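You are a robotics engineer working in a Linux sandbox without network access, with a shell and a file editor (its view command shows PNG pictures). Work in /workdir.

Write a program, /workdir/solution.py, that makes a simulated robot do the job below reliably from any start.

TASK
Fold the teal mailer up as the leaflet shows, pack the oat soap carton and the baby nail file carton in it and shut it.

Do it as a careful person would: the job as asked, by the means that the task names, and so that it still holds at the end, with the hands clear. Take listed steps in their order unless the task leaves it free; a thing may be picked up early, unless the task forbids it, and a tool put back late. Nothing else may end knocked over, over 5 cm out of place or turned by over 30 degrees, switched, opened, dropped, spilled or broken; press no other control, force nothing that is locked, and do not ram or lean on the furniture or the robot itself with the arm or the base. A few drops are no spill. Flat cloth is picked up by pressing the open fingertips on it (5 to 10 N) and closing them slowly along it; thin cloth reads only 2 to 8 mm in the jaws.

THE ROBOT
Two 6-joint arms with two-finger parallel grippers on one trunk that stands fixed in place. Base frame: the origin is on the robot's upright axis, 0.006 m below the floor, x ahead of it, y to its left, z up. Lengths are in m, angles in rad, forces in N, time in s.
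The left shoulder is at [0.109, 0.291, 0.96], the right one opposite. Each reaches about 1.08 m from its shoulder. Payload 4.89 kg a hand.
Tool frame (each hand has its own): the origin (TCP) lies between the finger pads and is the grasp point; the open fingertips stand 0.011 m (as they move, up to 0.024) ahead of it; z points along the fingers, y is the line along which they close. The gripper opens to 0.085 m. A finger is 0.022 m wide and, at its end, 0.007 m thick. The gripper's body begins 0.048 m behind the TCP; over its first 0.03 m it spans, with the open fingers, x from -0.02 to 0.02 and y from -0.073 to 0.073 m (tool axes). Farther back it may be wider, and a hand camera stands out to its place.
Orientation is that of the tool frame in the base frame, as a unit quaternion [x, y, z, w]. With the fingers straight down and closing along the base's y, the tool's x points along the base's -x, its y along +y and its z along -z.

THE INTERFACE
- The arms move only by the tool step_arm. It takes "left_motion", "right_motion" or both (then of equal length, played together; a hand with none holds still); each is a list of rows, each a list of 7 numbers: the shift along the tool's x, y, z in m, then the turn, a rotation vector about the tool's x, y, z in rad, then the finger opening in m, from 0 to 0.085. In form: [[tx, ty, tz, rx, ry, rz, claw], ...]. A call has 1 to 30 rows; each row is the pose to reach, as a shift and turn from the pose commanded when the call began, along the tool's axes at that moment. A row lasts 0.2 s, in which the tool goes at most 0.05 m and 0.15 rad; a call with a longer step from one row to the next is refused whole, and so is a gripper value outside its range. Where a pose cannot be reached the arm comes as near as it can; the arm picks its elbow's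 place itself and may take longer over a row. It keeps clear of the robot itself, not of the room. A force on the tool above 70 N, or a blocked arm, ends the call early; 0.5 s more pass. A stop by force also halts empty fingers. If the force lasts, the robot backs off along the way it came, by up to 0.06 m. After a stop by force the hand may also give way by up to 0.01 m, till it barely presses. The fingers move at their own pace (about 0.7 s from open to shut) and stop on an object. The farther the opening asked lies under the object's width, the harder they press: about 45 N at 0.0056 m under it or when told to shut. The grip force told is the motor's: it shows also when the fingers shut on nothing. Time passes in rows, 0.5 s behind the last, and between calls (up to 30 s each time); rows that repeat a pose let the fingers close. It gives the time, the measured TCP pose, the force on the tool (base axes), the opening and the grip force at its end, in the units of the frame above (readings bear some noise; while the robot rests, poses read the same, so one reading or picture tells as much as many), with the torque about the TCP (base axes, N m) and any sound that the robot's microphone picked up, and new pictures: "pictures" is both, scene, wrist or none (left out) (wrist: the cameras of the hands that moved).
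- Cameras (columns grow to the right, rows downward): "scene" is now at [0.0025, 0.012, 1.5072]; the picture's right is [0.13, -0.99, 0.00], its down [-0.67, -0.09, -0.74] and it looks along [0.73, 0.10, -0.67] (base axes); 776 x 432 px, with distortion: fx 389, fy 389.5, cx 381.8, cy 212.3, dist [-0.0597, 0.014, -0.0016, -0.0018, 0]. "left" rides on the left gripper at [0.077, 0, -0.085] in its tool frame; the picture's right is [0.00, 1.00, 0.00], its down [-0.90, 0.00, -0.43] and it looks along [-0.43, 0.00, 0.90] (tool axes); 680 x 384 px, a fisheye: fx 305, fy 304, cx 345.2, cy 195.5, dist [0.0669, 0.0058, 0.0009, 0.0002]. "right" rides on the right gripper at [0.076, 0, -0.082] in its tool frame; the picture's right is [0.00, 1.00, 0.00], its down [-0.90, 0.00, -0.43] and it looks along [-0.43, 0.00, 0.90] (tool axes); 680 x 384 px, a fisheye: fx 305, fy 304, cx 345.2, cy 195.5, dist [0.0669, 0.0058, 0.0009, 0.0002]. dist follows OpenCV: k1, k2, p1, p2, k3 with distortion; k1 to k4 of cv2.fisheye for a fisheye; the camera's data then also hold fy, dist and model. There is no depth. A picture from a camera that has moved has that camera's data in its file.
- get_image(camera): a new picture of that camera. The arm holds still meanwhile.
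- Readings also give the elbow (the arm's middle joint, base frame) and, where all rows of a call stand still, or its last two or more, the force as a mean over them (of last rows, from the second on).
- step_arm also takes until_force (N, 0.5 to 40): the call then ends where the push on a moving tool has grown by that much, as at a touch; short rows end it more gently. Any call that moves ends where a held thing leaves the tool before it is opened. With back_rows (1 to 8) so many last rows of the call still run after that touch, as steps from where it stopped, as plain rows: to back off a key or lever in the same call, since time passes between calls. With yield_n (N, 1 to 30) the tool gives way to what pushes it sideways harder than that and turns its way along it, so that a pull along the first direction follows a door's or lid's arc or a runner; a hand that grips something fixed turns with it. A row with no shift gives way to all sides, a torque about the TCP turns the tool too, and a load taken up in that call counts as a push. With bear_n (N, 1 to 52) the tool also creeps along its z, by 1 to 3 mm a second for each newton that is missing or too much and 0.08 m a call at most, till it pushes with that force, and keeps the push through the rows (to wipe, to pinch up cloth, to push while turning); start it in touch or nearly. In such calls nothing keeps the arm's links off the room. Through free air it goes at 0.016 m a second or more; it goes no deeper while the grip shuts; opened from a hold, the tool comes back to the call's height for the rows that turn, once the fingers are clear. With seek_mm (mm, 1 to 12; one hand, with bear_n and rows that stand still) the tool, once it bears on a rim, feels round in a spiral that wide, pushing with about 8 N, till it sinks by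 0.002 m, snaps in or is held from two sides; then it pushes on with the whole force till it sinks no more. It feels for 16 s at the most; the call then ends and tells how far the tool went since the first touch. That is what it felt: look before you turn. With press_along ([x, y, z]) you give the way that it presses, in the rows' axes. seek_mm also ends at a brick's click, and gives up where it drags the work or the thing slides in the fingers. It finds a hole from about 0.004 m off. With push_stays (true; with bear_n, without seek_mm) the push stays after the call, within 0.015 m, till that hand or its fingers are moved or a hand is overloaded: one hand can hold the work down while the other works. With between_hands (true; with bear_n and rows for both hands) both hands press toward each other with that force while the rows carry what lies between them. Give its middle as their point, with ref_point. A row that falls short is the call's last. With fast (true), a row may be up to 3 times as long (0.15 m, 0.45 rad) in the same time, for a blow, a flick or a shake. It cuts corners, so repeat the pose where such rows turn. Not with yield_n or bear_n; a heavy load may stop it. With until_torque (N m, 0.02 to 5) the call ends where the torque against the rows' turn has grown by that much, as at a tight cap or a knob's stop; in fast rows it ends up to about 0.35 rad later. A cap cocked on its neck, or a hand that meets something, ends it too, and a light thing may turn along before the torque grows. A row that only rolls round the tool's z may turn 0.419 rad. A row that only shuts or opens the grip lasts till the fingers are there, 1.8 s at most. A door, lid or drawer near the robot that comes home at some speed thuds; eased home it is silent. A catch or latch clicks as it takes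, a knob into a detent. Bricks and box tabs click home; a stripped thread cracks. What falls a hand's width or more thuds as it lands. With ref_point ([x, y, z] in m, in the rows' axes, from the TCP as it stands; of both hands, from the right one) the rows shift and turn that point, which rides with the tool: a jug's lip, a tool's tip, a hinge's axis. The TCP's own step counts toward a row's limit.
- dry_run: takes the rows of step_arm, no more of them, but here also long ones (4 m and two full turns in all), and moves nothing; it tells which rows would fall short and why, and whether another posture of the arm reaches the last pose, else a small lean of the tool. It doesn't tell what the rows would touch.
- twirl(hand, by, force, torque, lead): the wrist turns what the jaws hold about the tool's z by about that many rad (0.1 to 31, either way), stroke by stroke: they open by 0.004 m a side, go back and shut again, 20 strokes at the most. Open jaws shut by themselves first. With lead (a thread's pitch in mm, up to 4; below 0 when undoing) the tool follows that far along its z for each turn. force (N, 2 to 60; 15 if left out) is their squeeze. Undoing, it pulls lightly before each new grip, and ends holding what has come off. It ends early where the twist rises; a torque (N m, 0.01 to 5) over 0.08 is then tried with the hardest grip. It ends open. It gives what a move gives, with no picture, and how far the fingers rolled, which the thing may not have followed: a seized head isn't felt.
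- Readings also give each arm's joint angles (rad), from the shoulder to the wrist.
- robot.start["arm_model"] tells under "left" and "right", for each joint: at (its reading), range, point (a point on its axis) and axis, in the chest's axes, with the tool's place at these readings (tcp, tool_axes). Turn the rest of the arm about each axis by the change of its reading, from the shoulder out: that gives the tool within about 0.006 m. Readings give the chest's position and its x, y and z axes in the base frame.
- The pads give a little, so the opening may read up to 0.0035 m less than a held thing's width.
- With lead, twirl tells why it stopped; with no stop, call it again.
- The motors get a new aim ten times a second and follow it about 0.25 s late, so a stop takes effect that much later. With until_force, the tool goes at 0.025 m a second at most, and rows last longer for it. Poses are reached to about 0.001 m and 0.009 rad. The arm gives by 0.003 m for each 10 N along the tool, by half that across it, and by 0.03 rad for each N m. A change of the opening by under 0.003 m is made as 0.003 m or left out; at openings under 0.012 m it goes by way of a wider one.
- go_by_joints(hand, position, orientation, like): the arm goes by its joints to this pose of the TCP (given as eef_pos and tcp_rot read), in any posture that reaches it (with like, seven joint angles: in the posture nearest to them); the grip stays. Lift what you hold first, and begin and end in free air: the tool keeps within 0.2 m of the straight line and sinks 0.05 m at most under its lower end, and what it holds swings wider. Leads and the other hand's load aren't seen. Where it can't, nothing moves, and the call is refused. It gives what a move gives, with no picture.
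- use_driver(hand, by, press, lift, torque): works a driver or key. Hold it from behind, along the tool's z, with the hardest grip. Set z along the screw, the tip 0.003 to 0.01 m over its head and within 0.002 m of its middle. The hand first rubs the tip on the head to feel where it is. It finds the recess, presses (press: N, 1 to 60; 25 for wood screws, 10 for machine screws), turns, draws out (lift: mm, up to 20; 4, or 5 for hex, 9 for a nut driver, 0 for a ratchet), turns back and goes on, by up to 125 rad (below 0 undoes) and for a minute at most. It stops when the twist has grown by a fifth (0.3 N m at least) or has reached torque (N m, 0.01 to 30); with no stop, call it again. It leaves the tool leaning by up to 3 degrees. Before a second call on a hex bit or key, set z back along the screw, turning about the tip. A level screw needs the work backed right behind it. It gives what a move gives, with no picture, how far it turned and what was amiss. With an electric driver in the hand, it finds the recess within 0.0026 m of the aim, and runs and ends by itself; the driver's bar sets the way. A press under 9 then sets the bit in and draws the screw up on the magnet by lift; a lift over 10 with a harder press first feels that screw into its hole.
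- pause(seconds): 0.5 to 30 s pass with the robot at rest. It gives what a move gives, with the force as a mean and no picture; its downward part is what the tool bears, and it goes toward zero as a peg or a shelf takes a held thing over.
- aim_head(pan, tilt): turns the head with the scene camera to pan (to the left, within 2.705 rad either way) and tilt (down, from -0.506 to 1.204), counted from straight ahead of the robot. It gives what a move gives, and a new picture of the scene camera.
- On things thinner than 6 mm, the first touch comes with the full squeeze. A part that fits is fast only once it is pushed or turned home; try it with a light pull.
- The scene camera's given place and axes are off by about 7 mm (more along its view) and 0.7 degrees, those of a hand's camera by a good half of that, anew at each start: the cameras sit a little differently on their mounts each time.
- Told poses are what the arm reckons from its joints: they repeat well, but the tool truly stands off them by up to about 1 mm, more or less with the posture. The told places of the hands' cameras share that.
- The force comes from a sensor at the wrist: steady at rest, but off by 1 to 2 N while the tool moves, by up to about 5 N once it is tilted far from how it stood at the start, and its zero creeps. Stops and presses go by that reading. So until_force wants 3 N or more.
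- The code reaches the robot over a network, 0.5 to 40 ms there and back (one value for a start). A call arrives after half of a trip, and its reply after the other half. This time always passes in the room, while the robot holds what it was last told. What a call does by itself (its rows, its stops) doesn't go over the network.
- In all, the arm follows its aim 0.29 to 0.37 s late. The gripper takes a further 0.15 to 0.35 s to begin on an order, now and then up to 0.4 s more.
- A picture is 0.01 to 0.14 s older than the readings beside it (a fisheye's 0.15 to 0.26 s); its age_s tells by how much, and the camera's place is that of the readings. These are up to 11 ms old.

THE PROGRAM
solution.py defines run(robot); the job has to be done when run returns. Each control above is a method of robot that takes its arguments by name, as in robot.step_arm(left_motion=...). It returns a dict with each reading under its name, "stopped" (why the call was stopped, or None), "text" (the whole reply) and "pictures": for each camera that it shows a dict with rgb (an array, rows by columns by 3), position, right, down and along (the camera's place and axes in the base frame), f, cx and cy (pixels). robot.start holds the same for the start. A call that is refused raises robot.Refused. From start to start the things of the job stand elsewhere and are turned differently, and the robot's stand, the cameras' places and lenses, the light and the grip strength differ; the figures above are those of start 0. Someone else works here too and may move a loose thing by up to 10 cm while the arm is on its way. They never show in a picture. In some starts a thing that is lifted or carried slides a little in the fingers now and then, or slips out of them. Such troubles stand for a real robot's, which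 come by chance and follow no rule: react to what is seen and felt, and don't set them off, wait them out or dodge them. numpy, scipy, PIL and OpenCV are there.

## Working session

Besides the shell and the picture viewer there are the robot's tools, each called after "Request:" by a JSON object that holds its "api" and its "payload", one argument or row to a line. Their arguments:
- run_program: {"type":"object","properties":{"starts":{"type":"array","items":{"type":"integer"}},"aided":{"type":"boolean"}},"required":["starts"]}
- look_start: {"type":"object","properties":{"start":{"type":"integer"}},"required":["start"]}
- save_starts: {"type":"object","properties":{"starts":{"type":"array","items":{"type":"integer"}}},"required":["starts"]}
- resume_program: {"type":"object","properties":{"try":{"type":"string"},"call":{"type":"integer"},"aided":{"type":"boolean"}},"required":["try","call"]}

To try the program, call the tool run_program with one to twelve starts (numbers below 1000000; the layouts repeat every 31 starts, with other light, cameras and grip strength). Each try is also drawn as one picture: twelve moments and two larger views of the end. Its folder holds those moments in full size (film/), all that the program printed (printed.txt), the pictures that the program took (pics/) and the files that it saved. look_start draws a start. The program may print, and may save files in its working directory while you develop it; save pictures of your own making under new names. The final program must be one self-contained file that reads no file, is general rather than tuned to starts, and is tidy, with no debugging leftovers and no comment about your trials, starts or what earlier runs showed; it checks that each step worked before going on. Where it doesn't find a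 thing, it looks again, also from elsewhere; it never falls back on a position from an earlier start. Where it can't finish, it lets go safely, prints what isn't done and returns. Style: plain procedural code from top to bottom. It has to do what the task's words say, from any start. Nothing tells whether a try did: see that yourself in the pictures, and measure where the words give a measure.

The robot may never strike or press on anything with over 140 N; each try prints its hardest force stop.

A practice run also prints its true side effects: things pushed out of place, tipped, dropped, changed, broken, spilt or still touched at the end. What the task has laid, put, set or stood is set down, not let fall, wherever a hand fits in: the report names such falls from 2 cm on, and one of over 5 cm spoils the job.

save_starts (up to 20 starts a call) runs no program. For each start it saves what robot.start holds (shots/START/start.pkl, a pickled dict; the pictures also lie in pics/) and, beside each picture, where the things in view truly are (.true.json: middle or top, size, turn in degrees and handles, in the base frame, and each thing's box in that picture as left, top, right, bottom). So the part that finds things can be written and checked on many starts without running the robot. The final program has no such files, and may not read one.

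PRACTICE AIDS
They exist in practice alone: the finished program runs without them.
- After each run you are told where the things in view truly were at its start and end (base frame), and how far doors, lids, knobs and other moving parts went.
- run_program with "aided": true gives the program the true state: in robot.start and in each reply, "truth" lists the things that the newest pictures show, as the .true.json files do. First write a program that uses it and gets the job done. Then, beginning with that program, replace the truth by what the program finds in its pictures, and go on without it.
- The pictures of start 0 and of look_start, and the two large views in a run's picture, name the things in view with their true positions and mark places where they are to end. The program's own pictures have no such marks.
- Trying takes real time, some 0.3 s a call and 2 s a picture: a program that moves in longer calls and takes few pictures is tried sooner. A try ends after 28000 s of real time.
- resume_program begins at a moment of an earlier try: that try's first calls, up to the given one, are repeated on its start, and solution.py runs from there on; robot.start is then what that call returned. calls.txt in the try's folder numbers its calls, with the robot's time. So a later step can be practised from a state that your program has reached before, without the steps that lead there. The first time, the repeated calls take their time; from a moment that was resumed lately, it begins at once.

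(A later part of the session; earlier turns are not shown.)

Request:
{"api": "run_program", "payload": {
  "starts": [137,122,124,154,157,159,160,164,166,172],
  "aided": true
}}

```text
start 137: the program ran to its end; ended at 659 s after 360 calls; force stops 0; side effects: none; picture: runs/073_start137/film.png
truly, at the start (base frame, m): teal mailer middle [0.708, 0.298, 0.749], turned -90.0 degrees; oat soap carton middle [0.974, 0.016, 0.761], turned 156.0 degrees; teal mailer inside top [0.712, 0.298, 0.75], turned -90.0 degrees; baby nail file carton middle [0.891, 0.053, 0.76], turned 156.0 degrees; teal mailer left front ear middle [0.622, 0.413, 0.749], turned to -0.0 degrees (shut 90.0, open 0.0); teal mailer left outer wall middle [0.709, 0.423, 0.749], turned to 0.0 degrees (shut 90.0, open 0.0); teal mailer left wall top middle [0.709, 0.457, 0.749], turned to -0.0 degrees (shut 90.0, open 0.0); teal mailer left inner wall middle [0.709, 0.492, 0.749], turned to -0.0 degrees (shut 90.0, open 0.0); teal mailer front wall middle [0.621, 0.298, 0.749], turned to -0.0 degrees (shut 90.0, open 0.0); teal mailer left back ear middle [0.795, 0.412, 0.749], turned to 0.0 degrees (shut 90.0, open 0.0); teal mailer back wall middle [0.796, 0.297, 0.749], turned to -0.0 degrees (shut 90.0, open 0.0); teal mailer right front ear middle [0.621, 0.183, 0.749], turned to -0.0 degrees (shut 90.0, open 0.0); teal mailer left lid wing middle [0.883, 0.402, 0.749], turned to 0.0 degrees (shut 90.0, open 0.0); teal mailer right outer wall middle [0.708, 0.173, 0.749], turned to 0.0 degrees (shut 90.0, open 0.0); teal mailer lid middle [0.883, 0.297, 0.749], turned to -0.0 degrees (shut 90.0, open 0.0); teal mailer right back ear middle [0.794, 0.182, 0.749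], turned to 0.0 degrees (shut 90.0, open 0.0)
truly, at the end (base frame, m): teal mailer middle [0.703, 0.288, 0.749], turned -81.0 degrees; teal mailer right wall top middle [0.718, 0.199, 0.812], turned to 83.3 degrees (shut 90.0, open 0.0); teal mailer left wall top middle [0.689, 0.377, 0.812], turned to 85.3 degrees (shut 90.0, open 0.0); teal mailer right outer wall middle [0.718, 0.195, 0.78], turned to 89.6 degrees (shut 90.0, open 0.0); teal mailer left outer wall middle [0.688, 0.38, 0.78], turned to 89.6 degrees (shut 90.0, open 0.0); teal mailer right lid wing middle [0.717, 0.206, 0.786], turned to 87.9 degrees (shut 90.0, open 0.0); teal mailer right inner wall middle [0.717, 0.202, 0.782], turned to 97.1 degrees (shut 90.0, open 0.0); teal mailer left inner wall middle [0.689, 0.373, 0.781], turned to 94.0 degrees (shut 90.0, open 0.0); teal mailer lid middle [0.704, 0.288, 0.809], turned to 91.2 degrees (shut 90.0, open 0.0); teal mailer front wall middle [0.647, 0.279, 0.78], turned to 89.2 degrees (shut 90.0, open 0.0); gift tray middle [0.933, 0.035, 0.752], turned 156.0 degrees
truly, parts that move: teal mailer left front ear turns from 90 (shut) to 0 (open) degrees: -0 at the start, -0 to 145.1 on the way, 89.5 at the end; teal mailer left outer wall turns from 90 (shut) to 0 (open) degrees: 0 at the start, 0 to 90.4 on the way, 89.6 at the end; teal mailer left wall top turns from 90 (shut) to 0 (open) degrees: -0 at the start, -0.4 to 86.6 on the way, 85.3 at the end; teal mailer left inner wall turns from 90 (shut) to 0 (open) degrees: -0 at the start, -0 to 136 on the way, 94 at the end; teal mailer front wall turns from 90 (shut) to 0 (open) degrees: -0 at the start, -0 to 128.6 on the way, 89.2 at the end; teal mailer left back ear turns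 from 90 (shut) to 0 (open) degrees: 0 at the start, 0 to 143.1 on the way, 89.5 at the end; teal mailer back wall turns from 90 (shut) to 0 (open) degrees: -0 at the start, -0.1 to 132.4 on the way, 91.1 at the end; teal mailer right front ear turns from 90 (shut) to 0 (open) degrees: -0 at the start, -0 to 141.9 on the way, 89.5 at the end

start 122: the program ran to its end; ended at 679 s after 365 calls; force stops 1, the hardest at 81 N; side effects: none; picture: runs/073_start122/film.png
truly, at the start (base frame, m): teal mailer middle [0.656, 0.2, 0.746], turned -66.0 degrees; oat soap carton middle [0.791, -0.163, 0.759], turned -43.0 degrees; teal mailer inside top [0.659, 0.201, 0.748], turned -66.0 degrees; baby nail file carton middle [0.857, -0.225, 0.758], turned -43.0 degrees; teal mailer left inner wall middle [0.576, 0.377, 0.746], turned to -0.0 degrees (shut 90.0, open 0.0); teal mailer left wall top middle [0.59, 0.345, 0.746], turned to -0.0 degrees (shut 90.0, open 0.0); teal mailer left back ear middle [0.688, 0.34, 0.746], turned to 0.0 degrees (shut 90.0, open 0.0); teal mailer left outer wall middle [0.604, 0.314, 0.746], turned to 0.0 degrees (shut 90.0, open 0.0); teal mailer left lid wing middle [0.772, 0.367, 0.746], turned to 0.0 degrees (shut 90.0, open 0.0); teal mailer left front ear middle [0.53, 0.269, 0.746], turned to -0.0 degrees (shut 90.0, open 0.0); teal mailer back wall middle [0.736, 0.236, 0.746], turned to -0.0 degrees (shut 90.0, open 0.0); teal mailer lid middle [0.815, 0.271, 0.746], turned to -0.0 degrees (shut 90.0, open 0.0); teal mailer front wall middle [0.576, 0.164, 0.746], turned to -0.0 degrees (shut 90.0, open 0.0); teal mailer right front ear middle [0.624, 0.059, 0.746], turned to -0.0 degrees (shut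 90.0, open 0.0); teal mailer tuck flap middle [0.89, 0.305, 0.746], turned to -0.0 degrees (shut 90.0, open 0.0); teal mailer right inner wall middle [0.735, 0.023, 0.746], turned to -0.0 degrees (shut 90.0, open 0.0)
truly, at the end (base frame, m): teal mailer middle [0.653, 0.209, 0.746], turned -87.0 degrees; teal mailer right wall top middle [0.658, 0.119, 0.81], turned to 83.3 degrees (shut 90.0, open 0.0); teal mailer left wall top middle [0.649, 0.299, 0.809], turned to 92.8 degrees (shut 90.0, open 0.0); teal mailer right outer wall middle [0.658, 0.115, 0.778], turned to 89.6 degrees (shut 90.0, open 0.0); teal mailer left outer wall middle [0.649, 0.302, 0.778], turned to 89.6 degrees (shut 90.0, open 0.0); teal mailer right lid wing middle [0.658, 0.126, 0.784], turned to 87.9 degrees (shut 90.0, open 0.0); teal mailer right inner wall middle [0.657, 0.122, 0.779], turned to 97.1 degrees (shut 90.0, open 0.0); teal mailer left inner wall middle [0.649, 0.295, 0.778], turned to 86.7 degrees (shut 90.0, open 0.0); teal mailer lid middle [0.654, 0.209, 0.807], turned to 91.2 degrees (shut 90.0, open 0.0); teal mailer front wall middle [0.596, 0.206, 0.778], turned to 89.2 degrees (shut 90.0, open 0.0); gift tray middle [0.824, -0.194, 0.75], turned -43.0 degrees
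truly, parts that move: teal mailer left inner wall turns from 90 (shut) to 0 (open) degrees: -0 at the start, -0 to 141 on the way, 86.7 at the end; teal mailer left wall top turns from 90 (shut) to 0 (open) degrees: -0 at the start, -0.2 to 94.9 on the way, 92.8 at the end; teal mailer left back ear turns from 90 (shut) to 0 (open) degrees: 0 at the start, 0 to 143.7 on the way, 89.5 at the end; teal mailer left outer wall turns from 90 (shut) to 0 (open) degrees: 0 at the start, 0 to 90.5 on the way, 89.6 at the end; teal mailer left lid wing turns from 90 (shut) to 0 (open) degrees: 0 at the start, 0 to 94.5 on the way, 88.8 at the end; teal mailer left front ear turns from 90 (shut) to 0 (open) degrees: -0 at the start, -0 to 144 on the way, 89.5 at the end; teal mailer back wall turns from 90 (shut) to 0 (open) degrees: -0 at the start, -0 to 132.6 on the way, 91.1 at the end; teal mailer lid turns from 90 (shut) to 0 (open) degrees: -0 at the start, -65.3 to 91.3 on the way, 91.2 at the end

start 124: the program ran to its end; ended at 675 s after 370 calls; force stops 0; side effects: none; picture: runs/073_start124/film.png
truly, at the start (base frame, m): teal mailer middle [0.777, 0.3, 0.748], turned -110.0 degrees; oat soap carton middle [0.978, 0.012, 0.76], turned -155.0 degrees; teal mailer inside top [0.781, 0.298, 0.749], turned -110.0 degrees; baby nail file carton middle [0.887, -0.03, 0.759], turned -155.0 degrees; teal mailer left front ear middle [0.736, 0.438, 0.748], turned to -0.0 degrees (shut 90.0, open 0.0); teal mailer front wall middle [0.695, 0.33, 0.748], turned to -0.0 degrees (shut 90.0, open 0.0); teal mailer right front ear middle [0.656, 0.222, 0.748], turned to -0.0 degrees (shut 90.0, open 0.0); teal mailer left outer wall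 middle [0.821, 0.417, 0.748], turned to 0.0 degrees (shut 90.0, open 0.0); teal mailer left wall top middle [0.833, 0.45, 0.748], turned to -0.0 degrees (shut 90.0, open 0.0); teal mailer left inner wall middle [0.845, 0.482, 0.748], turned to -0.0 degrees (shut 90.0, open 0.0); teal mailer right outer wall middle [0.734, 0.183, 0.748], turned to 0.0 degrees (shut 90.0, open 0.0); teal mailer left back ear middle [0.898, 0.377, 0.748], turned to 0.0 degrees (shut 90.0, open 0.0); teal mailer right wall top middle [0.722, 0.15, 0.748], turned to -0.0 degrees (shut 90.0, open 0.0); teal mailer right inner wall middle [0.71, 0.118, 0.748], turned to -0.0 degrees (shut 90.0, open 0.0); teal mailer back wall middle [0.86, 0.269, 0.748], turned to -0.0 degrees (shut 90.0, open 0.0)
truly, at the end (base frame, m): teal mailer middle [0.76, 0.234, 0.748], turned -94.0 degrees; teal mailer right wall top middle [0.754, 0.144, 0.811], turned to 82.5 degrees (shut 90.0, open 0.0); teal mailer left wall top middle [0.766, 0.324, 0.811], turned to 79.9 degrees (shut 90.0, open 0.0); teal mailer right outer wall middle [0.754, 0.141, 0.779], turned to 89.7 degrees (shut 90.0, open 0.0); teal mailer left outer wall middle [0.767, 0.327, 0.779], turned to 89.6 degrees (shut 90.0, open 0.0); teal mailer right inner wall middle [0.754, 0.147, 0.78], turned to 97.8 degrees (shut 90.0, open 0.0); teal mailer left inner wall middle [0.766, 0.32, 0.781], turned to 99.3 degrees (shut 90.0, open 0.0); teal mailer lid middle [0.761, 0.234, 0.808], turned to 91.2 degrees (shut 90.0, open 0.0); teal mailer front wall middle [0.704, 0.238, 0.779], turned to 89.3 degrees (shut 90.0, open 0.0); gift tray middle [0.947, -0.001, 0.751], turned -154.0 degrees
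truly, parts that move: teal mailer left front ear turns from 90 (shut) to 0 (open) degrees: -0 at the start, -0 to 145.2 on the way, 89.5 at the end; teal mailer front wall turns from 90 (shut) to 0 (open) degrees: -0 at the start, -0 to 128.2 on the way, 89.3 at the end; teal mailer right front ear turns from 90 (shut) to 0 (open) degrees: -0 at the start, -0 to 143.4 on the way, 89.5 at the end; teal mailer left outer wall turns from 90 (shut) to 0 (open) degrees: 0 at the start, 0 to 90.4 on the way, 89.6 at the end; teal mailer left wall top turns from 90 (shut) to 0 (open) degrees: -0 at the start, -0.3 to 81.3 on the way, 79.9 at the end; teal mailer left inner wall turns from 90 (shut) to 0 (open) degrees: -0 at the start, -0 to 139.5 on the way, 99.3 at the end; teal mailer right outer wall turns from 90 (shut) to 0 (open) degrees: 0 at the start, 0 to 90.4 on the way, 89.7 at the end; teal mailer left back ear turns from 90 (shut) to 0 (open) degrees: 0 at the start, 0 to 144.1 on the way, 89.5 at the end

start 154: the program ran to its end; ended at 667 s after 372 calls; force stops 1, the hardest at 77 N; side effects: none; picture: runs/073_start154/film.png
truly, at the start (base frame, m): teal mailer middle [0.729, 0.426, 0.733], turned -107.0 degrees; oat soap carton middle [0.897, 0.058, 0.746], turned 140.0 degrees; teal mailer inside top [0.733, 0.425, 0.735], turned -107.0 degrees; baby nail file carton middle [0.827, 0.117, 0.744], turned 140.0 degrees; teal mailer front wall middle [0.645, 0.453, 0.733], turned to -0.0 degrees (shut 90.0, open 0.0); teal mailer left front ear middle [0.68, 0.562, 0.733], turned to -0.0 degrees (shut 90.0, open 0.0); teal mailer right front ear middle [0.612, 0.343, 0.733], turned to -0.0 degrees (shut 90.0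, open 0.0); teal mailer left outer wall middle [0.766, 0.546, 0.733], turned to 0.0 degrees (shut 90.0, open 0.0); teal mailer left wall top middle [0.777, 0.579, 0.733], turned to -0.0 degrees (shut 90.0, open 0.0); teal mailer left inner wall middle [0.787, 0.612, 0.733], turned to -0.0 degrees (shut 90.0, open 0.0); teal mailer right outer wall middle [0.692, 0.307, 0.733], turned to 0.0 degrees (shut 90.0, open 0.0); teal mailer right wall top middle [0.681, 0.274, 0.733], turned to -0.0 degrees (shut 90.0, open 0.0); teal mailer back wall middle [0.813, 0.4, 0.733], turned to -0.0 degrees (shut 90.0, open 0.0); teal mailer left back ear middle [0.846, 0.51, 0.733], turned to 0.0 degrees (shut 90.0, open 0.0); teal mailer right inner wall middle [0.671, 0.241, 0.733], turned to -0.0 degrees (shut 90.0, open 0.0); teal mailer right back ear middle [0.777, 0.291, 0.733], turned to 0.0 degrees (shut 90.0, open 0.0)
truly, at the end (base frame, m): teal mailer middle [0.695, 0.365, 0.733], turned -90.0 degrees; teal mailer left wall top middle [0.695, 0.456, 0.796], turned to 93.6 degrees (shut 90.0, open 0.0); teal mailer right wall top middle [0.696, 0.275, 0.796], turned to 92.8 degrees (shut 90.0, open 0.0); teal mailer left outer wall middle [0.695, 0.459, 0.765], turned to 89.6 degrees (shut 90.0, open 0.0); teal mailer right outer wall middle [0.696, 0.272, 0.765], turned to 89.6 degrees (shut 90.0, open 0.0); teal mailer right lid wing middle [0.697, 0.283, 0.771], turned to 87.9 degrees (shut 90.0, open 0.0); teal mailer left inner wall middle [0.695, 0.452, 0.765], turned to 85.7 degrees (shut 90.0, open 0.0); teal mailer right inner wall middle [0.696, 0.278, 0.765], turned to 87.6 degrees (shut 90.0, open 0.0); teal mailer lid middle [0.696, 0.365, 0.794],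 turned to 91.3 degrees (shut 90.0, open 0.0); teal mailer front wall middle [0.638, 0.365, 0.764], turned to 89.3 degrees (shut 90.0, open 0.0); gift tray middle [0.862, 0.087, 0.736], turned 140.0 degrees
truly, parts that move: teal mailer front wall turns from 90 (shut) to 0 (open) degrees: -0 at the start, -0 to 127.6 on the way, 89.3 at the end; teal mailer left front ear turns from 90 (shut) to 0 (open) degrees: -0 at the start, -0 to 143.8 on the way, 89.5 at the end; teal mailer right front ear turns from 90 (shut) to 0 (open) degrees: -0 at the start, -0 to 141.2 on the way, 89.5 at the end; teal mailer left outer wall turns from 90 (shut) to 0 (open) degrees: 0 at the start, 0 to 90.5 on the way, 89.6 at the end; teal mailer left wall top turns from 90 (shut) to 0 (open) degrees: -0 at the start, -0.3 to 95.1 on the way, 93.6 at the end; teal mailer left inner wall turns from 90 (shut) to 0 (open) degrees: -0 at the start, -0 to 138 on the way, 85.7 at the end; teal mailer right outer wall turns from 90 (shut) to 0 (open) degrees: 0 at the start, 0 to 90.5 on the way, 89.6 at the end; teal mailer right wall top turns from 90 (shut) to 0 (open) degrees: -0 at the start, -0 to 94.4 on the way, 92.8 at the end

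start 157: the program ran to its end; ended at 78 s after 51 calls; force stops 1, the hardest at 70 N; side effects: gift box is still touched; picture: runs/073_start157/film.png
truly, at the start (base frame, m): teal mailer middle [0.698, 0.174, 0.75], turned -65.0 degrees; oat soap carton middle [0.667, -0.31, 0.763], turned -38.0 degrees; teal mailer inside top [0.701, 0.175, 0.752], turned -65.0 degrees; baby nail file carton middle [0.739, -0.366, 0.761], turned -38.0 degrees; teal mailer left front ear middle [0.57, 0.241, 0.75], turned to -0.0 degrees (shut 90.0, open 0.0); teal mailer front wall middle [0.618, 0.137, 0.75], turned to -0.0 degrees (shut 90.0, open 0.0); gift tray middle [0.703, -0.338, 0.754], turned -38.0 degrees; teal mailer left outer wall middle [0.645, 0.287, 0.75], turned to -0.0 degrees (shut 90.0, open 0.0); teal mailer left wall top middle [0.63, 0.318, 0.75], turned to -0.0 degrees (shut 90.0, open 0.0); teal mailer right front ear middle [0.668, 0.033, 0.75], turned to -0.0 degrees (shut 90.0, open 0.0); teal mailer left inner wall middle [0.615, 0.35, 0.75], turned to -0.0 degrees (shut 90.0, open 0.0); teal mailer right outer wall middle [0.75, 0.06, 0.75], turned to 0.0 degrees (shut 90.0, open 0.0); teal mailer left back ear middle [0.727, 0.314, 0.75], turned to 0.0 degrees (shut 90.0, open 0.0); teal mailer back wall middle [0.777, 0.211, 0.75], turned to -0.0 degrees (shut 90.0, open 0.0); teal mailer right wall top middle [0.765, 0.029, 0.75], turned to -0.0 degrees (shut 90.0, open 0.0); teal mailer right back ear middle [0.825, 0.106, 0.75], turned to 0.0 degrees (shut 90.0, open 0.0)
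truly, at the end (base frame, m): teal mailer middle [0.673, 0.175, 0.75], turned -93.0 degrees; oat soap carton middle [0.667, -0.31, 0.763], turned -38.0 degrees; teal mailer inside top [0.677, 0.175, 0.752], turned -93.0 degrees; baby nail file carton middle [0.739, -0.366, 0.761], turned -38.0 degrees; teal mailer left lid wing middle [0.852, 0.27, 0.759], turned to 23.1 degrees (shut 90.0, open 0.0); teal mailer front wall middle [0.585, 0.179, 0.75], turned to 0.0 degrees (shut 90.0, open 0.0); teal mailer left back ear middle [0.764, 0.286, 0.75], turned to 0.1 degrees (shut 90.0, open 0.0); teal mailer back wall middle [0.761, 0.171, 0.75], turned to -0.0 degrees (shut 90.0, open 0.0); teal mailer right outer wall middle [0.667, 0.05, 0.75], turned to 0.0 degrees (shut 90.0, open 0.0); teal mailer right front ear middle [0.581, 0.064, 0.75], turned to 0.1 degrees (shut 90.0, open 0.0); teal mailer left outer wall middle [0.678, 0.3, 0.75], turned to 0.0 degrees (shut 90.0, open 0.0); teal mailer left front ear middle [0.591, 0.294, 0.75], turned to 0.0 degrees (shut 90.0, open 0.0); teal mailer lid middle [0.847, 0.167, 0.75], turned to 0.0 degrees (shut 90.0, open 0.0); teal mailer right wall top middle [0.666, 0.015, 0.75], turned to -0.0 degrees (shut 90.0, open 0.0); teal mailer right back ear middle [0.754, 0.056, 0.75], turned to 0.2 degrees (shut 90.0, open 0.0); teal mailer left wall top middle [0.68, 0.335, 0.75], turned to 0.0 degrees (shut 90.0, open 0.0)
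truly, parts that move: teal mailer left front ear turns from 90 (shut) to 0 (open) degrees: -0 at the start, -0 to -0 on the way, 0 at the end; teal mailer front wall turns from 90 (shut) to 0 (open) degrees: -0 at the start, -0 to -0 on the way, 0 at the end; teal mailer left outer wall turns from 90 (shut) to 0 (open) degrees: -0 at the start, -0 to -0 on the way, 0 at the end; teal mailer left wall top turns from 90 (shut) to 0 (open) degrees: -0 at the start, -0 to -0 on the way, 0 at the end; teal mailer right front ear turns from 90 (shut) to 0 (open) degrees: -0 at the start, -0 to 0.1 on the way, 0.1 at the end; teal mailer left inner wall turns from 90 (shut) to 0 (open) degrees: -0 at the start, -0 to -0 on the way, 0 at the end; teal mailer right outer wall turns from 90 (shut) to 0 (open) degrees: 0 at the start, 0 to 0 on the way, 0 at the end; teal mailer left back ear turns from 90 (shut) to 0 (open) degrees: 0 at the start, 0 to 0.1 on the way, 0.1 at the end

start 159: the program ran to its end; ended at 660 s after 363 calls; force stops 0; side effects: none; picture: runs/073_start159/film.png
truly, at the start (base frame, m): teal mailer middle [0.656, 0.315, 0.734], turned -77.0 degrees; oat soap carton middle [0.824, -0.005, 0.747], turned -129.0 degrees; teal mailer inside top [0.66, 0.316, 0.736], turned -77.0 degrees; baby nail file carton middle [0.766, -0.076, 0.745], turned -129.0 degrees; teal mailer left wall top middle [0.621, 0.471, 0.734], turned to -0.0 degrees (shut 90.0, open 0.0); teal mailer left outer wall middle [0.629, 0.437, 0.734], turned to 0.0 degrees (shut 90.0, open 0.0); teal mailer left inner wall middle [0.614, 0.505, 0.734], turned to -0.0 degrees (shut 90.0, open 0.0); teal mailer left front ear middle [0.546, 0.409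, 0.734], turned to -0.0 degrees (shut 90.0, open 0.0); teal mailer left back ear middle [0.716, 0.447, 0.734], turned to 0.0 degrees (shut 90.0, open 0.0); teal mailer front wall middle [0.571, 0.296, 0.734], turned to -0.0 degrees (shut 90.0, open 0.0); teal mailer back wall middle [0.742, 0.335, 0.734], turned to -0.0 degrees (shut 90.0, open 0.0); teal mailer left lid wing middle [0.804, 0.456, 0.734], turned to 0.0 degrees (shut 90.0, open 0.0); teal mailer right inner wall middle [0.699, 0.126, 0.734], turned to -0.0 degrees (shut 90.0, open 0.0); teal mailer right front ear middle [0.597, 0.184, 0.734], turned to -0.0 degrees (shut 90.0, open 0.0); teal mailer lid middle [0.826, 0.354, 0.734], turned to -0.0 degrees (shut 90.0, open 0.0); gift tray middle [0.795, -0.041, 0.738], turned -129.0 degrees
truly, at the end (base frame, m): teal mailer middle [0.669, 0.256, 0.734], turned -87.0 degrees; teal mailer left wall top middle [0.665, 0.346, 0.798], turned to 79.5 degrees (shut 90.0, open 0.0); teal mailer right wall top middle [0.674, 0.166, 0.797], turned to 92.5 degrees (shut 90.0, open 0.0); teal mailer right outer wall middle [0.674, 0.163, 0.766], turned to 89.6 degrees (shut 90.0, open 0.0); teal mailer left outer wall middle [0.665, 0.35, 0.766], turned to 89.7 degrees (shut 90.0, open 0.0); teal mailer right lid wing middle [0.674, 0.173, 0.772], turned to 87.9 degrees (shut 90.0, open 0.0); teal mailer left inner wall middle [0.666, 0.343, 0.767], turned to 99.8 degrees (shut 90.0, open 0.0); teal mailer right inner wall middle [0.673, 0.169, 0.766], turned to 87.9 degrees (shut 90.0, open 0.0); teal mailer lid middle [0.67, 0.256, 0.795], turned to 91.3 degrees (shut 90.0, open 0.0); teal mailer front wall middle [0.613, 0.254, 0.765], turned to 89.3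 degrees (shut 90.0, open 0.0); gift tray middle [0.795, -0.041, 0.738], turned -129.0 degrees
truly, parts that move: teal mailer left wall top turns from 90 (shut) to 0 (open) degrees: -0 at the start, -0.4 to 80.8 on the way, 79.5 at the end; teal mailer left outer wall turns from 90 (shut) to 0 (open) degrees: 0 at the start, 0 to 90.5 on the way, 89.7 at the end; teal mailer left inner wall turns from 90 (shut) to 0 (open) degrees: -0 at the start, -0 to 140.9 on the way, 99.8 at the end; teal mailer left front ear turns from 90 (shut) to 0 (open) degrees: -0 at the start, -0 to 144.9 on the way, 89.5 at the end; teal mailer left back ear turns from 90 (shut) to 0 (open) degrees: 0 at the start, -2.4 to 143.9 on the way, 89.5 at the end; teal mailer front wall turns from 90 (shut) to 0 (open) degrees: -0 at the start, -0 to 129.3 on the way, 89.3 at the end; teal mailer back wall turns from 90 (shut) to 0 (open) degrees: -0 at the start, -0 to 135.6 on the way, 91.1 at the end; teal mailer left lid wing turns from 90 (shut) to 0 (open) degrees: 0 at the start, 0 to 94.2 on the way, 89 at the end

start 160: the program ran to its end; ended at 102 s after 65 calls; force stops 1, the hardest at 70 N; side effects: gift box is still touched; gift box left dust is still touched; picture: runs/073_start160/film.png
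truly, at the start (base frame, m): teal mailer middle [0.609, 0.355, 0.748], turned -38.0 degrees; oat soap carton middle [0.732, 0.027, 0.761], turned -41.0 degrees; teal mailer inside top [0.611, 0.358, 0.75], turned -38.0 degrees; baby nail file carton middle [0.802, -0.034, 0.761], turned -41.0 degrees; teal mailer left inner wall middle [0.457, 0.475, 0.748], turned to -0.0 degrees (shut 90.0, open 0.0); teal mailer left wall top middle [0.484, 0.454, 0.748], turned to -0.0 degrees (shut 90.0, open 0.0); teal mailer left outer wall middle [0.511, 0.433, 0.748], turned to 0.0 degrees (shut 90.0, open 0.0); teal mailer left back ear middle [0.573, 0.494, 0.748], turned to 0.0 degrees (shut 90.0, open 0.0); teal mailer left front ear middle [0.465, 0.358, 0.748], turned to -0.0 degrees (shut 90.0, open 0.0); teal mailer left lid wing middle [0.635, 0.557, 0.748], turned to 0.0 degrees (shut 90.0, open 0.0); gift tray middle [0.767, -0.004, 0.752], turned -41.0 degrees; teal mailer back wall middle [0.664, 0.424, 0.748], turned to -0.0 degrees (shut 90.0, open 0.0); teal mailer front wall middle [0.555, 0.286, 0.748], turned to -0.0 degrees (shut 90.0, open 0.0); teal mailer right front ear middle [0.645, 0.216, 0.748], turned to -0.0 degrees (shut 90.0, open 0.0); teal mailer lid middle [0.717, 0.492, 0.748], turned to -0.0 degrees (shut 90.0, open 0.0); teal mailer tuck flap middle [0.768, 0.557, 0.748], turned to -0.0 degrees (shut 90.0, open 0.0)
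truly, at the end (base frame, m): teal mailer middle [0.571, 0.296, 0.748], turned -72.0 degrees; oat soap carton middle [0.732, 0.027, 0.761], turned -41.0 degrees; teal mailer inside top [0.575, 0.297, 0.75], turned -72.0 degrees; baby nail file carton middle [0.802, -0.034, 0.761], turned -41.0 degrees; teal mailer left lid wing middle [0.572, 0.398, 0.856], turned to 50.5 degrees (shut 90.0, open 0.0); teal mailer back wall middle [0.607, 0.307, 0.774], turned to 125.8 degrees (shut 90.0, open 0.0); teal mailer front wall middle [0.487, 0.269, 0.748], turned to 0.1 degrees (shut 90.0, open 0.0); teal mailer left back ear middle [0.573, 0.417, 0.773], turned to -0.1 degrees (shut 90.0, open 0.0); teal mailer lid middle [0.616, 0.31, 0.847], turned to -66.2 degrees (shut 90.0, open 0.0); teal mailer left outer wall middle [0.533, 0.415, 0.748], turned to 0.0 degrees (shut 90.0, open 0.0); teal mailer right outer wall middle [0.609, 0.177, 0.748], turned to 0.0 degrees (shut 90.0, open 0.0); teal mailer left wall top middle [0.522, 0.448, 0.748], turned to 0.1 degrees (shut 90.0, open 0.0); teal mailer right back ear middle [0.643, 0.198, 0.773], turned to -0.2 degrees (shut 90.0, open 0.0); teal mailer right front ear middle [0.523, 0.16, 0.749], turned to 0.6 degrees (shut 90.0, open 0.0); teal mailer left front ear middle [0.453, 0.379, 0.748], turned to 0.0 degrees (shut 90.0, open 0.0); teal mailer right lid wing middle [0.648, 0.21, 0.847], turned to 0.4 degrees (shut 90.0, open 0.0)
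truly, parts that move: teal mailer left inner wall turns from 90 (shut) to 0 (open) degrees: -0 at the start, -0 to -0 on the way, 0 at the end; teal mailer left wall top turns from 90 (shut) to 0 (open) degrees: -0 at the start, -0 to 0.1 on the way, 0.1 at the end; teal mailer left outer wall turns from 90 (shut) to 0 (open) degrees: 0 at the start, 0 to 0 on the way, 0 at the end; teal mailer left back ear turns from 90 (shut) to 0 (open) degrees: 0 at the start, -0.1 to 0 on the way, -0.1 at the end; teal mailer left front ear turns from 90 (shut) to 0 (open) degrees: -0 at the start, -0 to -0 on the way, 0 at the end; teal mailer left lid wing turns from 90 (shut) to 0 (open) degrees: 0 at the start, 0 to 53.3 on the way, 50.5 at the end; teal mailer back wall turns from 90 (shut) to 0 (open) degrees: -0 at the start, -0 to 126.5 on the way, 125.8 at the end; teal mailer front wall turns from 90 (shut) to 0 (open) degrees: -0 at the start, -0 to 0.1 on the way, 0.1 at the end

start 164: the program ran to its end; ended at 681 s after 368 calls; force stops 1, the hardest at 79 N; side effects: baby nail file carton was let fall 2 cm into its place; picture: runs/073_start164/film.png
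truly, at the start (base frame, m): teal mailer middle [0.683, 0.18, 0.744], turned -85.0 degrees; oat soap carton middle [0.685, -0.233, 0.758], turned -19.0 degrees; teal mailer inside top [0.687, 0.18, 0.745], turned -85.0 degrees; baby nail file carton middle [0.78, -0.266, 0.755], turned -19.0 degrees; gift tray middle [0.733, -0.249, 0.747], turned -19.0 degrees; teal mailer front wall middle [0.595, 0.173, 0.744], turned to -0.0 degrees (shut 90.0, open 0.0); teal mailer left front ear middle [0.587, 0.287, 0.744], turned to -0.0 degrees (shut 90.0, open 0.0); teal mailer right front ear middle [0.606, 0.058, 0.744], turned to -0.0 degrees (shut 90.0, open 0.0); teal mailer left outer wall middle [0.672, 0.304, 0.744], turned to 0.0 degrees (shut 90.0, open 0.0); teal mailer left wall top middle [0.669, 0.339, 0.744], turned to -0.0 degrees (shut 90.0, open 0.0); teal mailer left inner wall middle [0.667, 0.373, 0.744], turned to -0.0 degrees (shut 90.0, open 0.0); teal mailer right outer wall middle [0.693, 0.055, 0.744], turned to 0.0 degrees (shut 90.0, open 0.0); teal mailer right inner wall middle [0.698, -0.014, 0.744], turned to -0.0 degrees (shut 90.0, open 0.0); teal mailer back wall middle [0.77, 0.187, 0.744], turned to -0.0 degrees (shut 90.0, open 0.0); teal mailer right wall top middle [0.696, 0.021, 0.744], turned to -0.0 degrees (shut 90.0, open 0.0); teal mailer left back ear middle [0.759, 0.302, 0.744], turned to 0.0 degrees (shut 90.0, open 0.0)
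truly, at the end (base frame, m): teal mailer middle [0.682, 0.189, 0.744], turned -93.0 degrees; teal mailer left wall top middle [0.687, 0.279, 0.807], turned to 85.4 degrees (shut 90.0, open 0.0); teal mailer right wall top middle [0.677, 0.099, 0.807], turned to 83.2 degrees (shut 90.0, open 0.0); teal mailer left outer wall middle [0.687, 0.283, 0.776], turned to 89.6 degrees (shut 90.0, open 0.0); teal mailer right outer wall middle [0.677, 0.096, 0.776], turned to 89.6 degrees (shut 90.0, open 0.0); teal mailer left inner wall middle [0.686, 0.275, 0.777], turned to 93.9 degrees (shut 90.0, open 0.0); teal mailer right lid wing middle [0.678, 0.106, 0.781], turned to 87.9 degrees (shut 90.0, open 0.0); teal mailer right inner wall middle [0.677, 0.102, 0.777], turned to 97.2 degrees (shut 90.0, open 0.0); teal mailer lid middle [0.682, 0.189, 0.805], turned to 91.2 degrees (shut 90.0, open 0.0); teal mailer front wall middle [0.625, 0.192, 0.775], turned to 89.2 degrees (shut 90.0, open 0.0); gift tray middle [0.732, -0.249, 0.747], turned -19.0 degrees
truly, parts that move: teal mailer front wall turns from 90 (shut) to 0 (open) degrees: -0 at the start, -0 to 127.5 on the way, 89.2 at the end; teal mailer left front ear turns from 90 (shut) to 0 (open) degrees: -0 at the start, -0 to 145.4 on the way, 89.5 at the end; teal mailer right front ear turns from 90 (shut) to 0 (open) degrees: -0 at the start, -0 to 143 on the way, 89.5 at the end; teal mailer left outer wall turns from 90 (shut) to 0 (open) degrees: 0 at the start, 0 to 90.5 on the way, 89.6 at the end; teal mailer left wall top turns from 90 (shut) to 0 (open) degrees: -0 at the start, -0.2 to 86.8 on the way, 85.4 at the end; teal mailer left inner wall turns from 90 (shut) to 0 (open) degrees: -0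 at the start, -0 to 140.7 on the way, 93.9 at the end; teal mailer right outer wall turns from 90 (shut) to 0 (open) degrees: 0 at the start, 0 to 90.5 on the way, 89.6 at the end; teal mailer right inner wall turns from 90 (shut) to 0 (open) degrees: -0 at the start, -0 to 139 on the way, 97.2 at the end

start 166: the program ran to its end; ended at 669 s after 366 calls; force stops 1, the hardest at 80 N; side effects: none; picture: runs/073_start166/film.png
truly, at the start (base frame, m): teal mailer middle [0.709, -0.102, 0.736], turned -97.0 degrees; oat soap carton middle [0.619, -0.453, 0.749], turned -7.0 degrees; teal mailer inside top [0.713, -0.102, 0.737], turned -97.0 degrees; baby nail file carton middle [0.712, -0.465, 0.747], turned -7.0 degrees; teal mailer left front ear middle [0.638, 0.023, 0.736], turned to -0.0 degrees (shut 90.0, open 0.0); gift tray middle [0.666, -0.459, 0.739], turned -7.0 degrees; teal mailer front wall middle [0.622, -0.09, 0.736], turned to -0.0 degrees (shut 90.0, open 0.0); teal mailer left outer wall middle [0.725, 0.022, 0.736], turned to 0.0 degrees (shut 90.0, open 0.0); teal mailer left wall top middle [0.73, 0.057, 0.736], turned to -0.0 degrees (shut 90.0, open 0.0); teal mailer left inner wall middle [0.734, 0.091, 0.736], turned to -0.0 degrees (shut 90.0, open 0.0); teal mailer right front ear middle [0.609, -0.205, 0.736], turned to -0.0 degrees (shut 90.0, open 0.0); teal mailer right inner wall middle [0.685, -0.294, 0.736], turned to -0.0 degrees (shut 90.0, open 0.0); teal mailer left back ear middle [0.81, 0.001, 0.736], turned to 0.0 degrees (shut 90.0, open 0.0); teal mailer back wall middle [0.797, -0.113, 0.736], turned to -0.0 degrees (shut 90.0, open 0.0); teal mailer right wall top middle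 [0.689, -0.26, 0.736], turned to -0.0 degrees (shut 90.0, open 0.0); teal mailer right outer wall middle [0.694, -0.226, 0.736], turned to 0.0 degrees (shut 90.0, open 0.0)
truly, at the end (base frame, m): teal mailer middle [0.714, 0.009, 0.736], turned -101.0 degrees; teal mailer left wall top middle [0.732, 0.097, 0.799], turned to 92.3 degrees (shut 90.0, open 0.0); teal mailer right wall top middle [0.697, -0.08, 0.799], turned to 82.7 degrees (shut 90.0, open 0.0); teal mailer left outer wall middle [0.732, 0.101, 0.768], turned to 89.6 degrees (shut 90.0, open 0.0); teal mailer right outer wall middle [0.696, -0.083, 0.768], turned to 89.7 degrees (shut 90.0, open 0.0); teal mailer right lid wing middle [0.699, -0.073, 0.773], turned to 87.9 degrees (shut 90.0, open 0.0); teal mailer right inner wall middle [0.697, -0.076, 0.769], turned to 97.6 degrees (shut 90.0, open 0.0); teal mailer left inner wall middle [0.731, 0.094, 0.768], turned to 87.0 degrees (shut 90.0, open 0.0); teal mailer lid middle [0.715, 0.009, 0.797], turned to 91.3 degrees (shut 90.0, open 0.0); teal mailer front wall middle [0.658, 0.02, 0.767], turned to 89.3 degrees (shut 90.0, open 0.0); gift tray middle [0.666, -0.459, 0.739], turned -7.0 degrees
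truly, parts that move: teal mailer left front ear turns from 90 (shut) to 0 (open) degrees: -0 at the start, -0 to 143.3 on the way, 89.5 at the end; teal mailer front wall turns from 90 (shut) to 0 (open) degrees: -0 at the start, -0 to 126.9 on the way, 89.3 at the end; teal mailer left outer wall turns from 90 (shut) to 0 (open) degrees: 0 at the start, 0 to 90.5 on the way, 89.6 at the end; teal mailer left wall top turns from 90 (shut) to 0 (open) degrees: -0 at the start, -0.3 to 93.7 on the way, 92.3 at the end; teal mailer left inner wall turns from 90 (shut) to 0 (open) degrees: -0 at the start, -0 to 139 on the way, 87 at the end; teal mailer right front ear turns from 90 (shut) to 0 (open) degrees: -0 at the start, -0 to 141.2 on the way, 89.5 at the end; teal mailer right inner wall turns from 90 (shut) to 0 (open) degrees: -0 at the start, -0 to 140.5 on the way, 97.6 at the end; teal mailer left back ear turns from 90 (shut) to 0 (open) degrees: 0 at the start, 0 to 143.3 on the way, 89.5 at the end

start 172: the program ran to its end; ended at 647 s after 356 calls; force stops 0; side effects: none; picture: runs/073_start172/film.png
truly, at the start (base frame, m): teal mailer middle [0.696, 0.079, 0.747], turned -92.0 degrees; oat soap carton middle [0.836, -0.267, 0.759], turned 30.0 degrees; teal mailer inside top [0.7, 0.079, 0.748], turned -92.0 degrees; baby nail file carton middle [0.916, -0.22, 0.758], turned 30.0 degrees; teal mailer left front ear middle [0.613, 0.196, 0.747], turned to -0.0 degrees (shut 90.0, open 0.0); teal mailer left wall top middle [0.701, 0.239, 0.747], turned to -0.0 degrees (shut 90.0, open 0.0); teal mailer left outer wall middle [0.7, 0.204, 0.747], turned to 0.0 degrees (shut 90.0, open 0.0); teal mailer left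 inner wall middle [0.702, 0.273, 0.747], turned to -0.0 degrees (shut 90.0, open 0.0); teal mailer front wall middle [0.608, 0.081, 0.747], turned to -0.0 degrees (shut 90.0, open 0.0); teal mailer left back ear middle [0.786, 0.191, 0.747], turned to 0.0 degrees (shut 90.0, open 0.0); teal mailer right inner wall middle [0.69, -0.115, 0.747], turned to -0.0 degrees (shut 90.0, open 0.0); teal mailer right wall top middle [0.691, -0.081, 0.747], turned to -0.0 degrees (shut 90.0, open 0.0); teal mailer right front ear middle [0.606, -0.033, 0.747], turned to -0.0 degrees (shut 90.0, open 0.0); teal mailer back wall middle [0.784, 0.076, 0.747], turned to -0.0 degrees (shut 90.0, open 0.0); teal mailer right outer wall middle [0.692, -0.046, 0.747], turned to 0.0 degrees (shut 90.0, open 0.0); teal mailer left lid wing middle [0.874, 0.179, 0.747], turned to 0.0 degrees (shut 90.0, open 0.0)
truly, at the end (base frame, m): teal mailer middle [0.683, 0.089, 0.747], turned -88.0 degrees; teal mailer right wall top middle [0.686, -0.001, 0.81], turned to 83.0 degrees (shut 90.0, open 0.0); teal mailer left wall top middle [0.679, 0.179, 0.81], turned to 92.2 degrees (shut 90.0, open 0.0); teal mailer right outer wall middle [0.686, -0.004, 0.779], turned to 89.7 degrees (shut 90.0, open 0.0); teal mailer left outer wall middle [0.679, 0.183, 0.779], turned to 89.6 degrees (shut 90.0, open 0.0); teal mailer right lid wing middle [0.687, 0.006, 0.784], turned to 87.9 degrees (shut 90.0, open 0.0); teal mailer right inner wall middle [0.686, 0.002, 0.78], turned to 97.4 degrees (shut 90.0, open 0.0); teal mailer left inner wall middle [0.679, 0.175, 0.779], turned to 87.1 degrees (shut 90.0, open 0.0); teal mailer lid middle [0.683, 0.089, 0.808], turned to 91.2 degrees (shut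 90.0, open 0.0); teal mailer front wall middle [0.626, 0.087, 0.778], turned to 89.3 degrees (shut 90.0, open 0.0); gift tray middle [0.876, -0.244, 0.75], turned 30.0 degrees
truly, parts that move: teal mailer left front ear turns from 90 (shut) to 0 (open) degrees: -0 at the start, -0 to 142.5 on the way, 89.5 at the end; teal mailer left wall top turns from 90 (shut) to 0 (open) degrees: -0 at the start, -0.3 to 95.1 on the way, 92.2 at the end; teal mailer left outer wall turns from 90 (shut) to 0 (open) degrees: 0 at the start, 0 to 90.5 on the way, 89.6 at the end; teal mailer left inner wall turns from 90 (shut) to 0 (open) degrees: -0 at the start, -0 to 138.8 on the way, 87.1 at the end; teal mailer front wall turns from 90 (shut) to 0 (open) degrees: -0 at the start, -0 to 131 on the way, 89.3 at the end; teal mailer left back ear turns from 90 (shut) to 0 (open) degrees: 0 at the start, 0 to 143.6 on the way, 89.5 at the end; teal mailer right inner wall turns from 90 (shut) to 0 (open) degrees: -0 at the start, -0 to 136.7 on the way, 97.4 at the end; teal mailer right wall top turns from 90 (shut) to 0 (open) degrees: -0 at the start, -0.1 to 83 on the way, 83 at the end
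```

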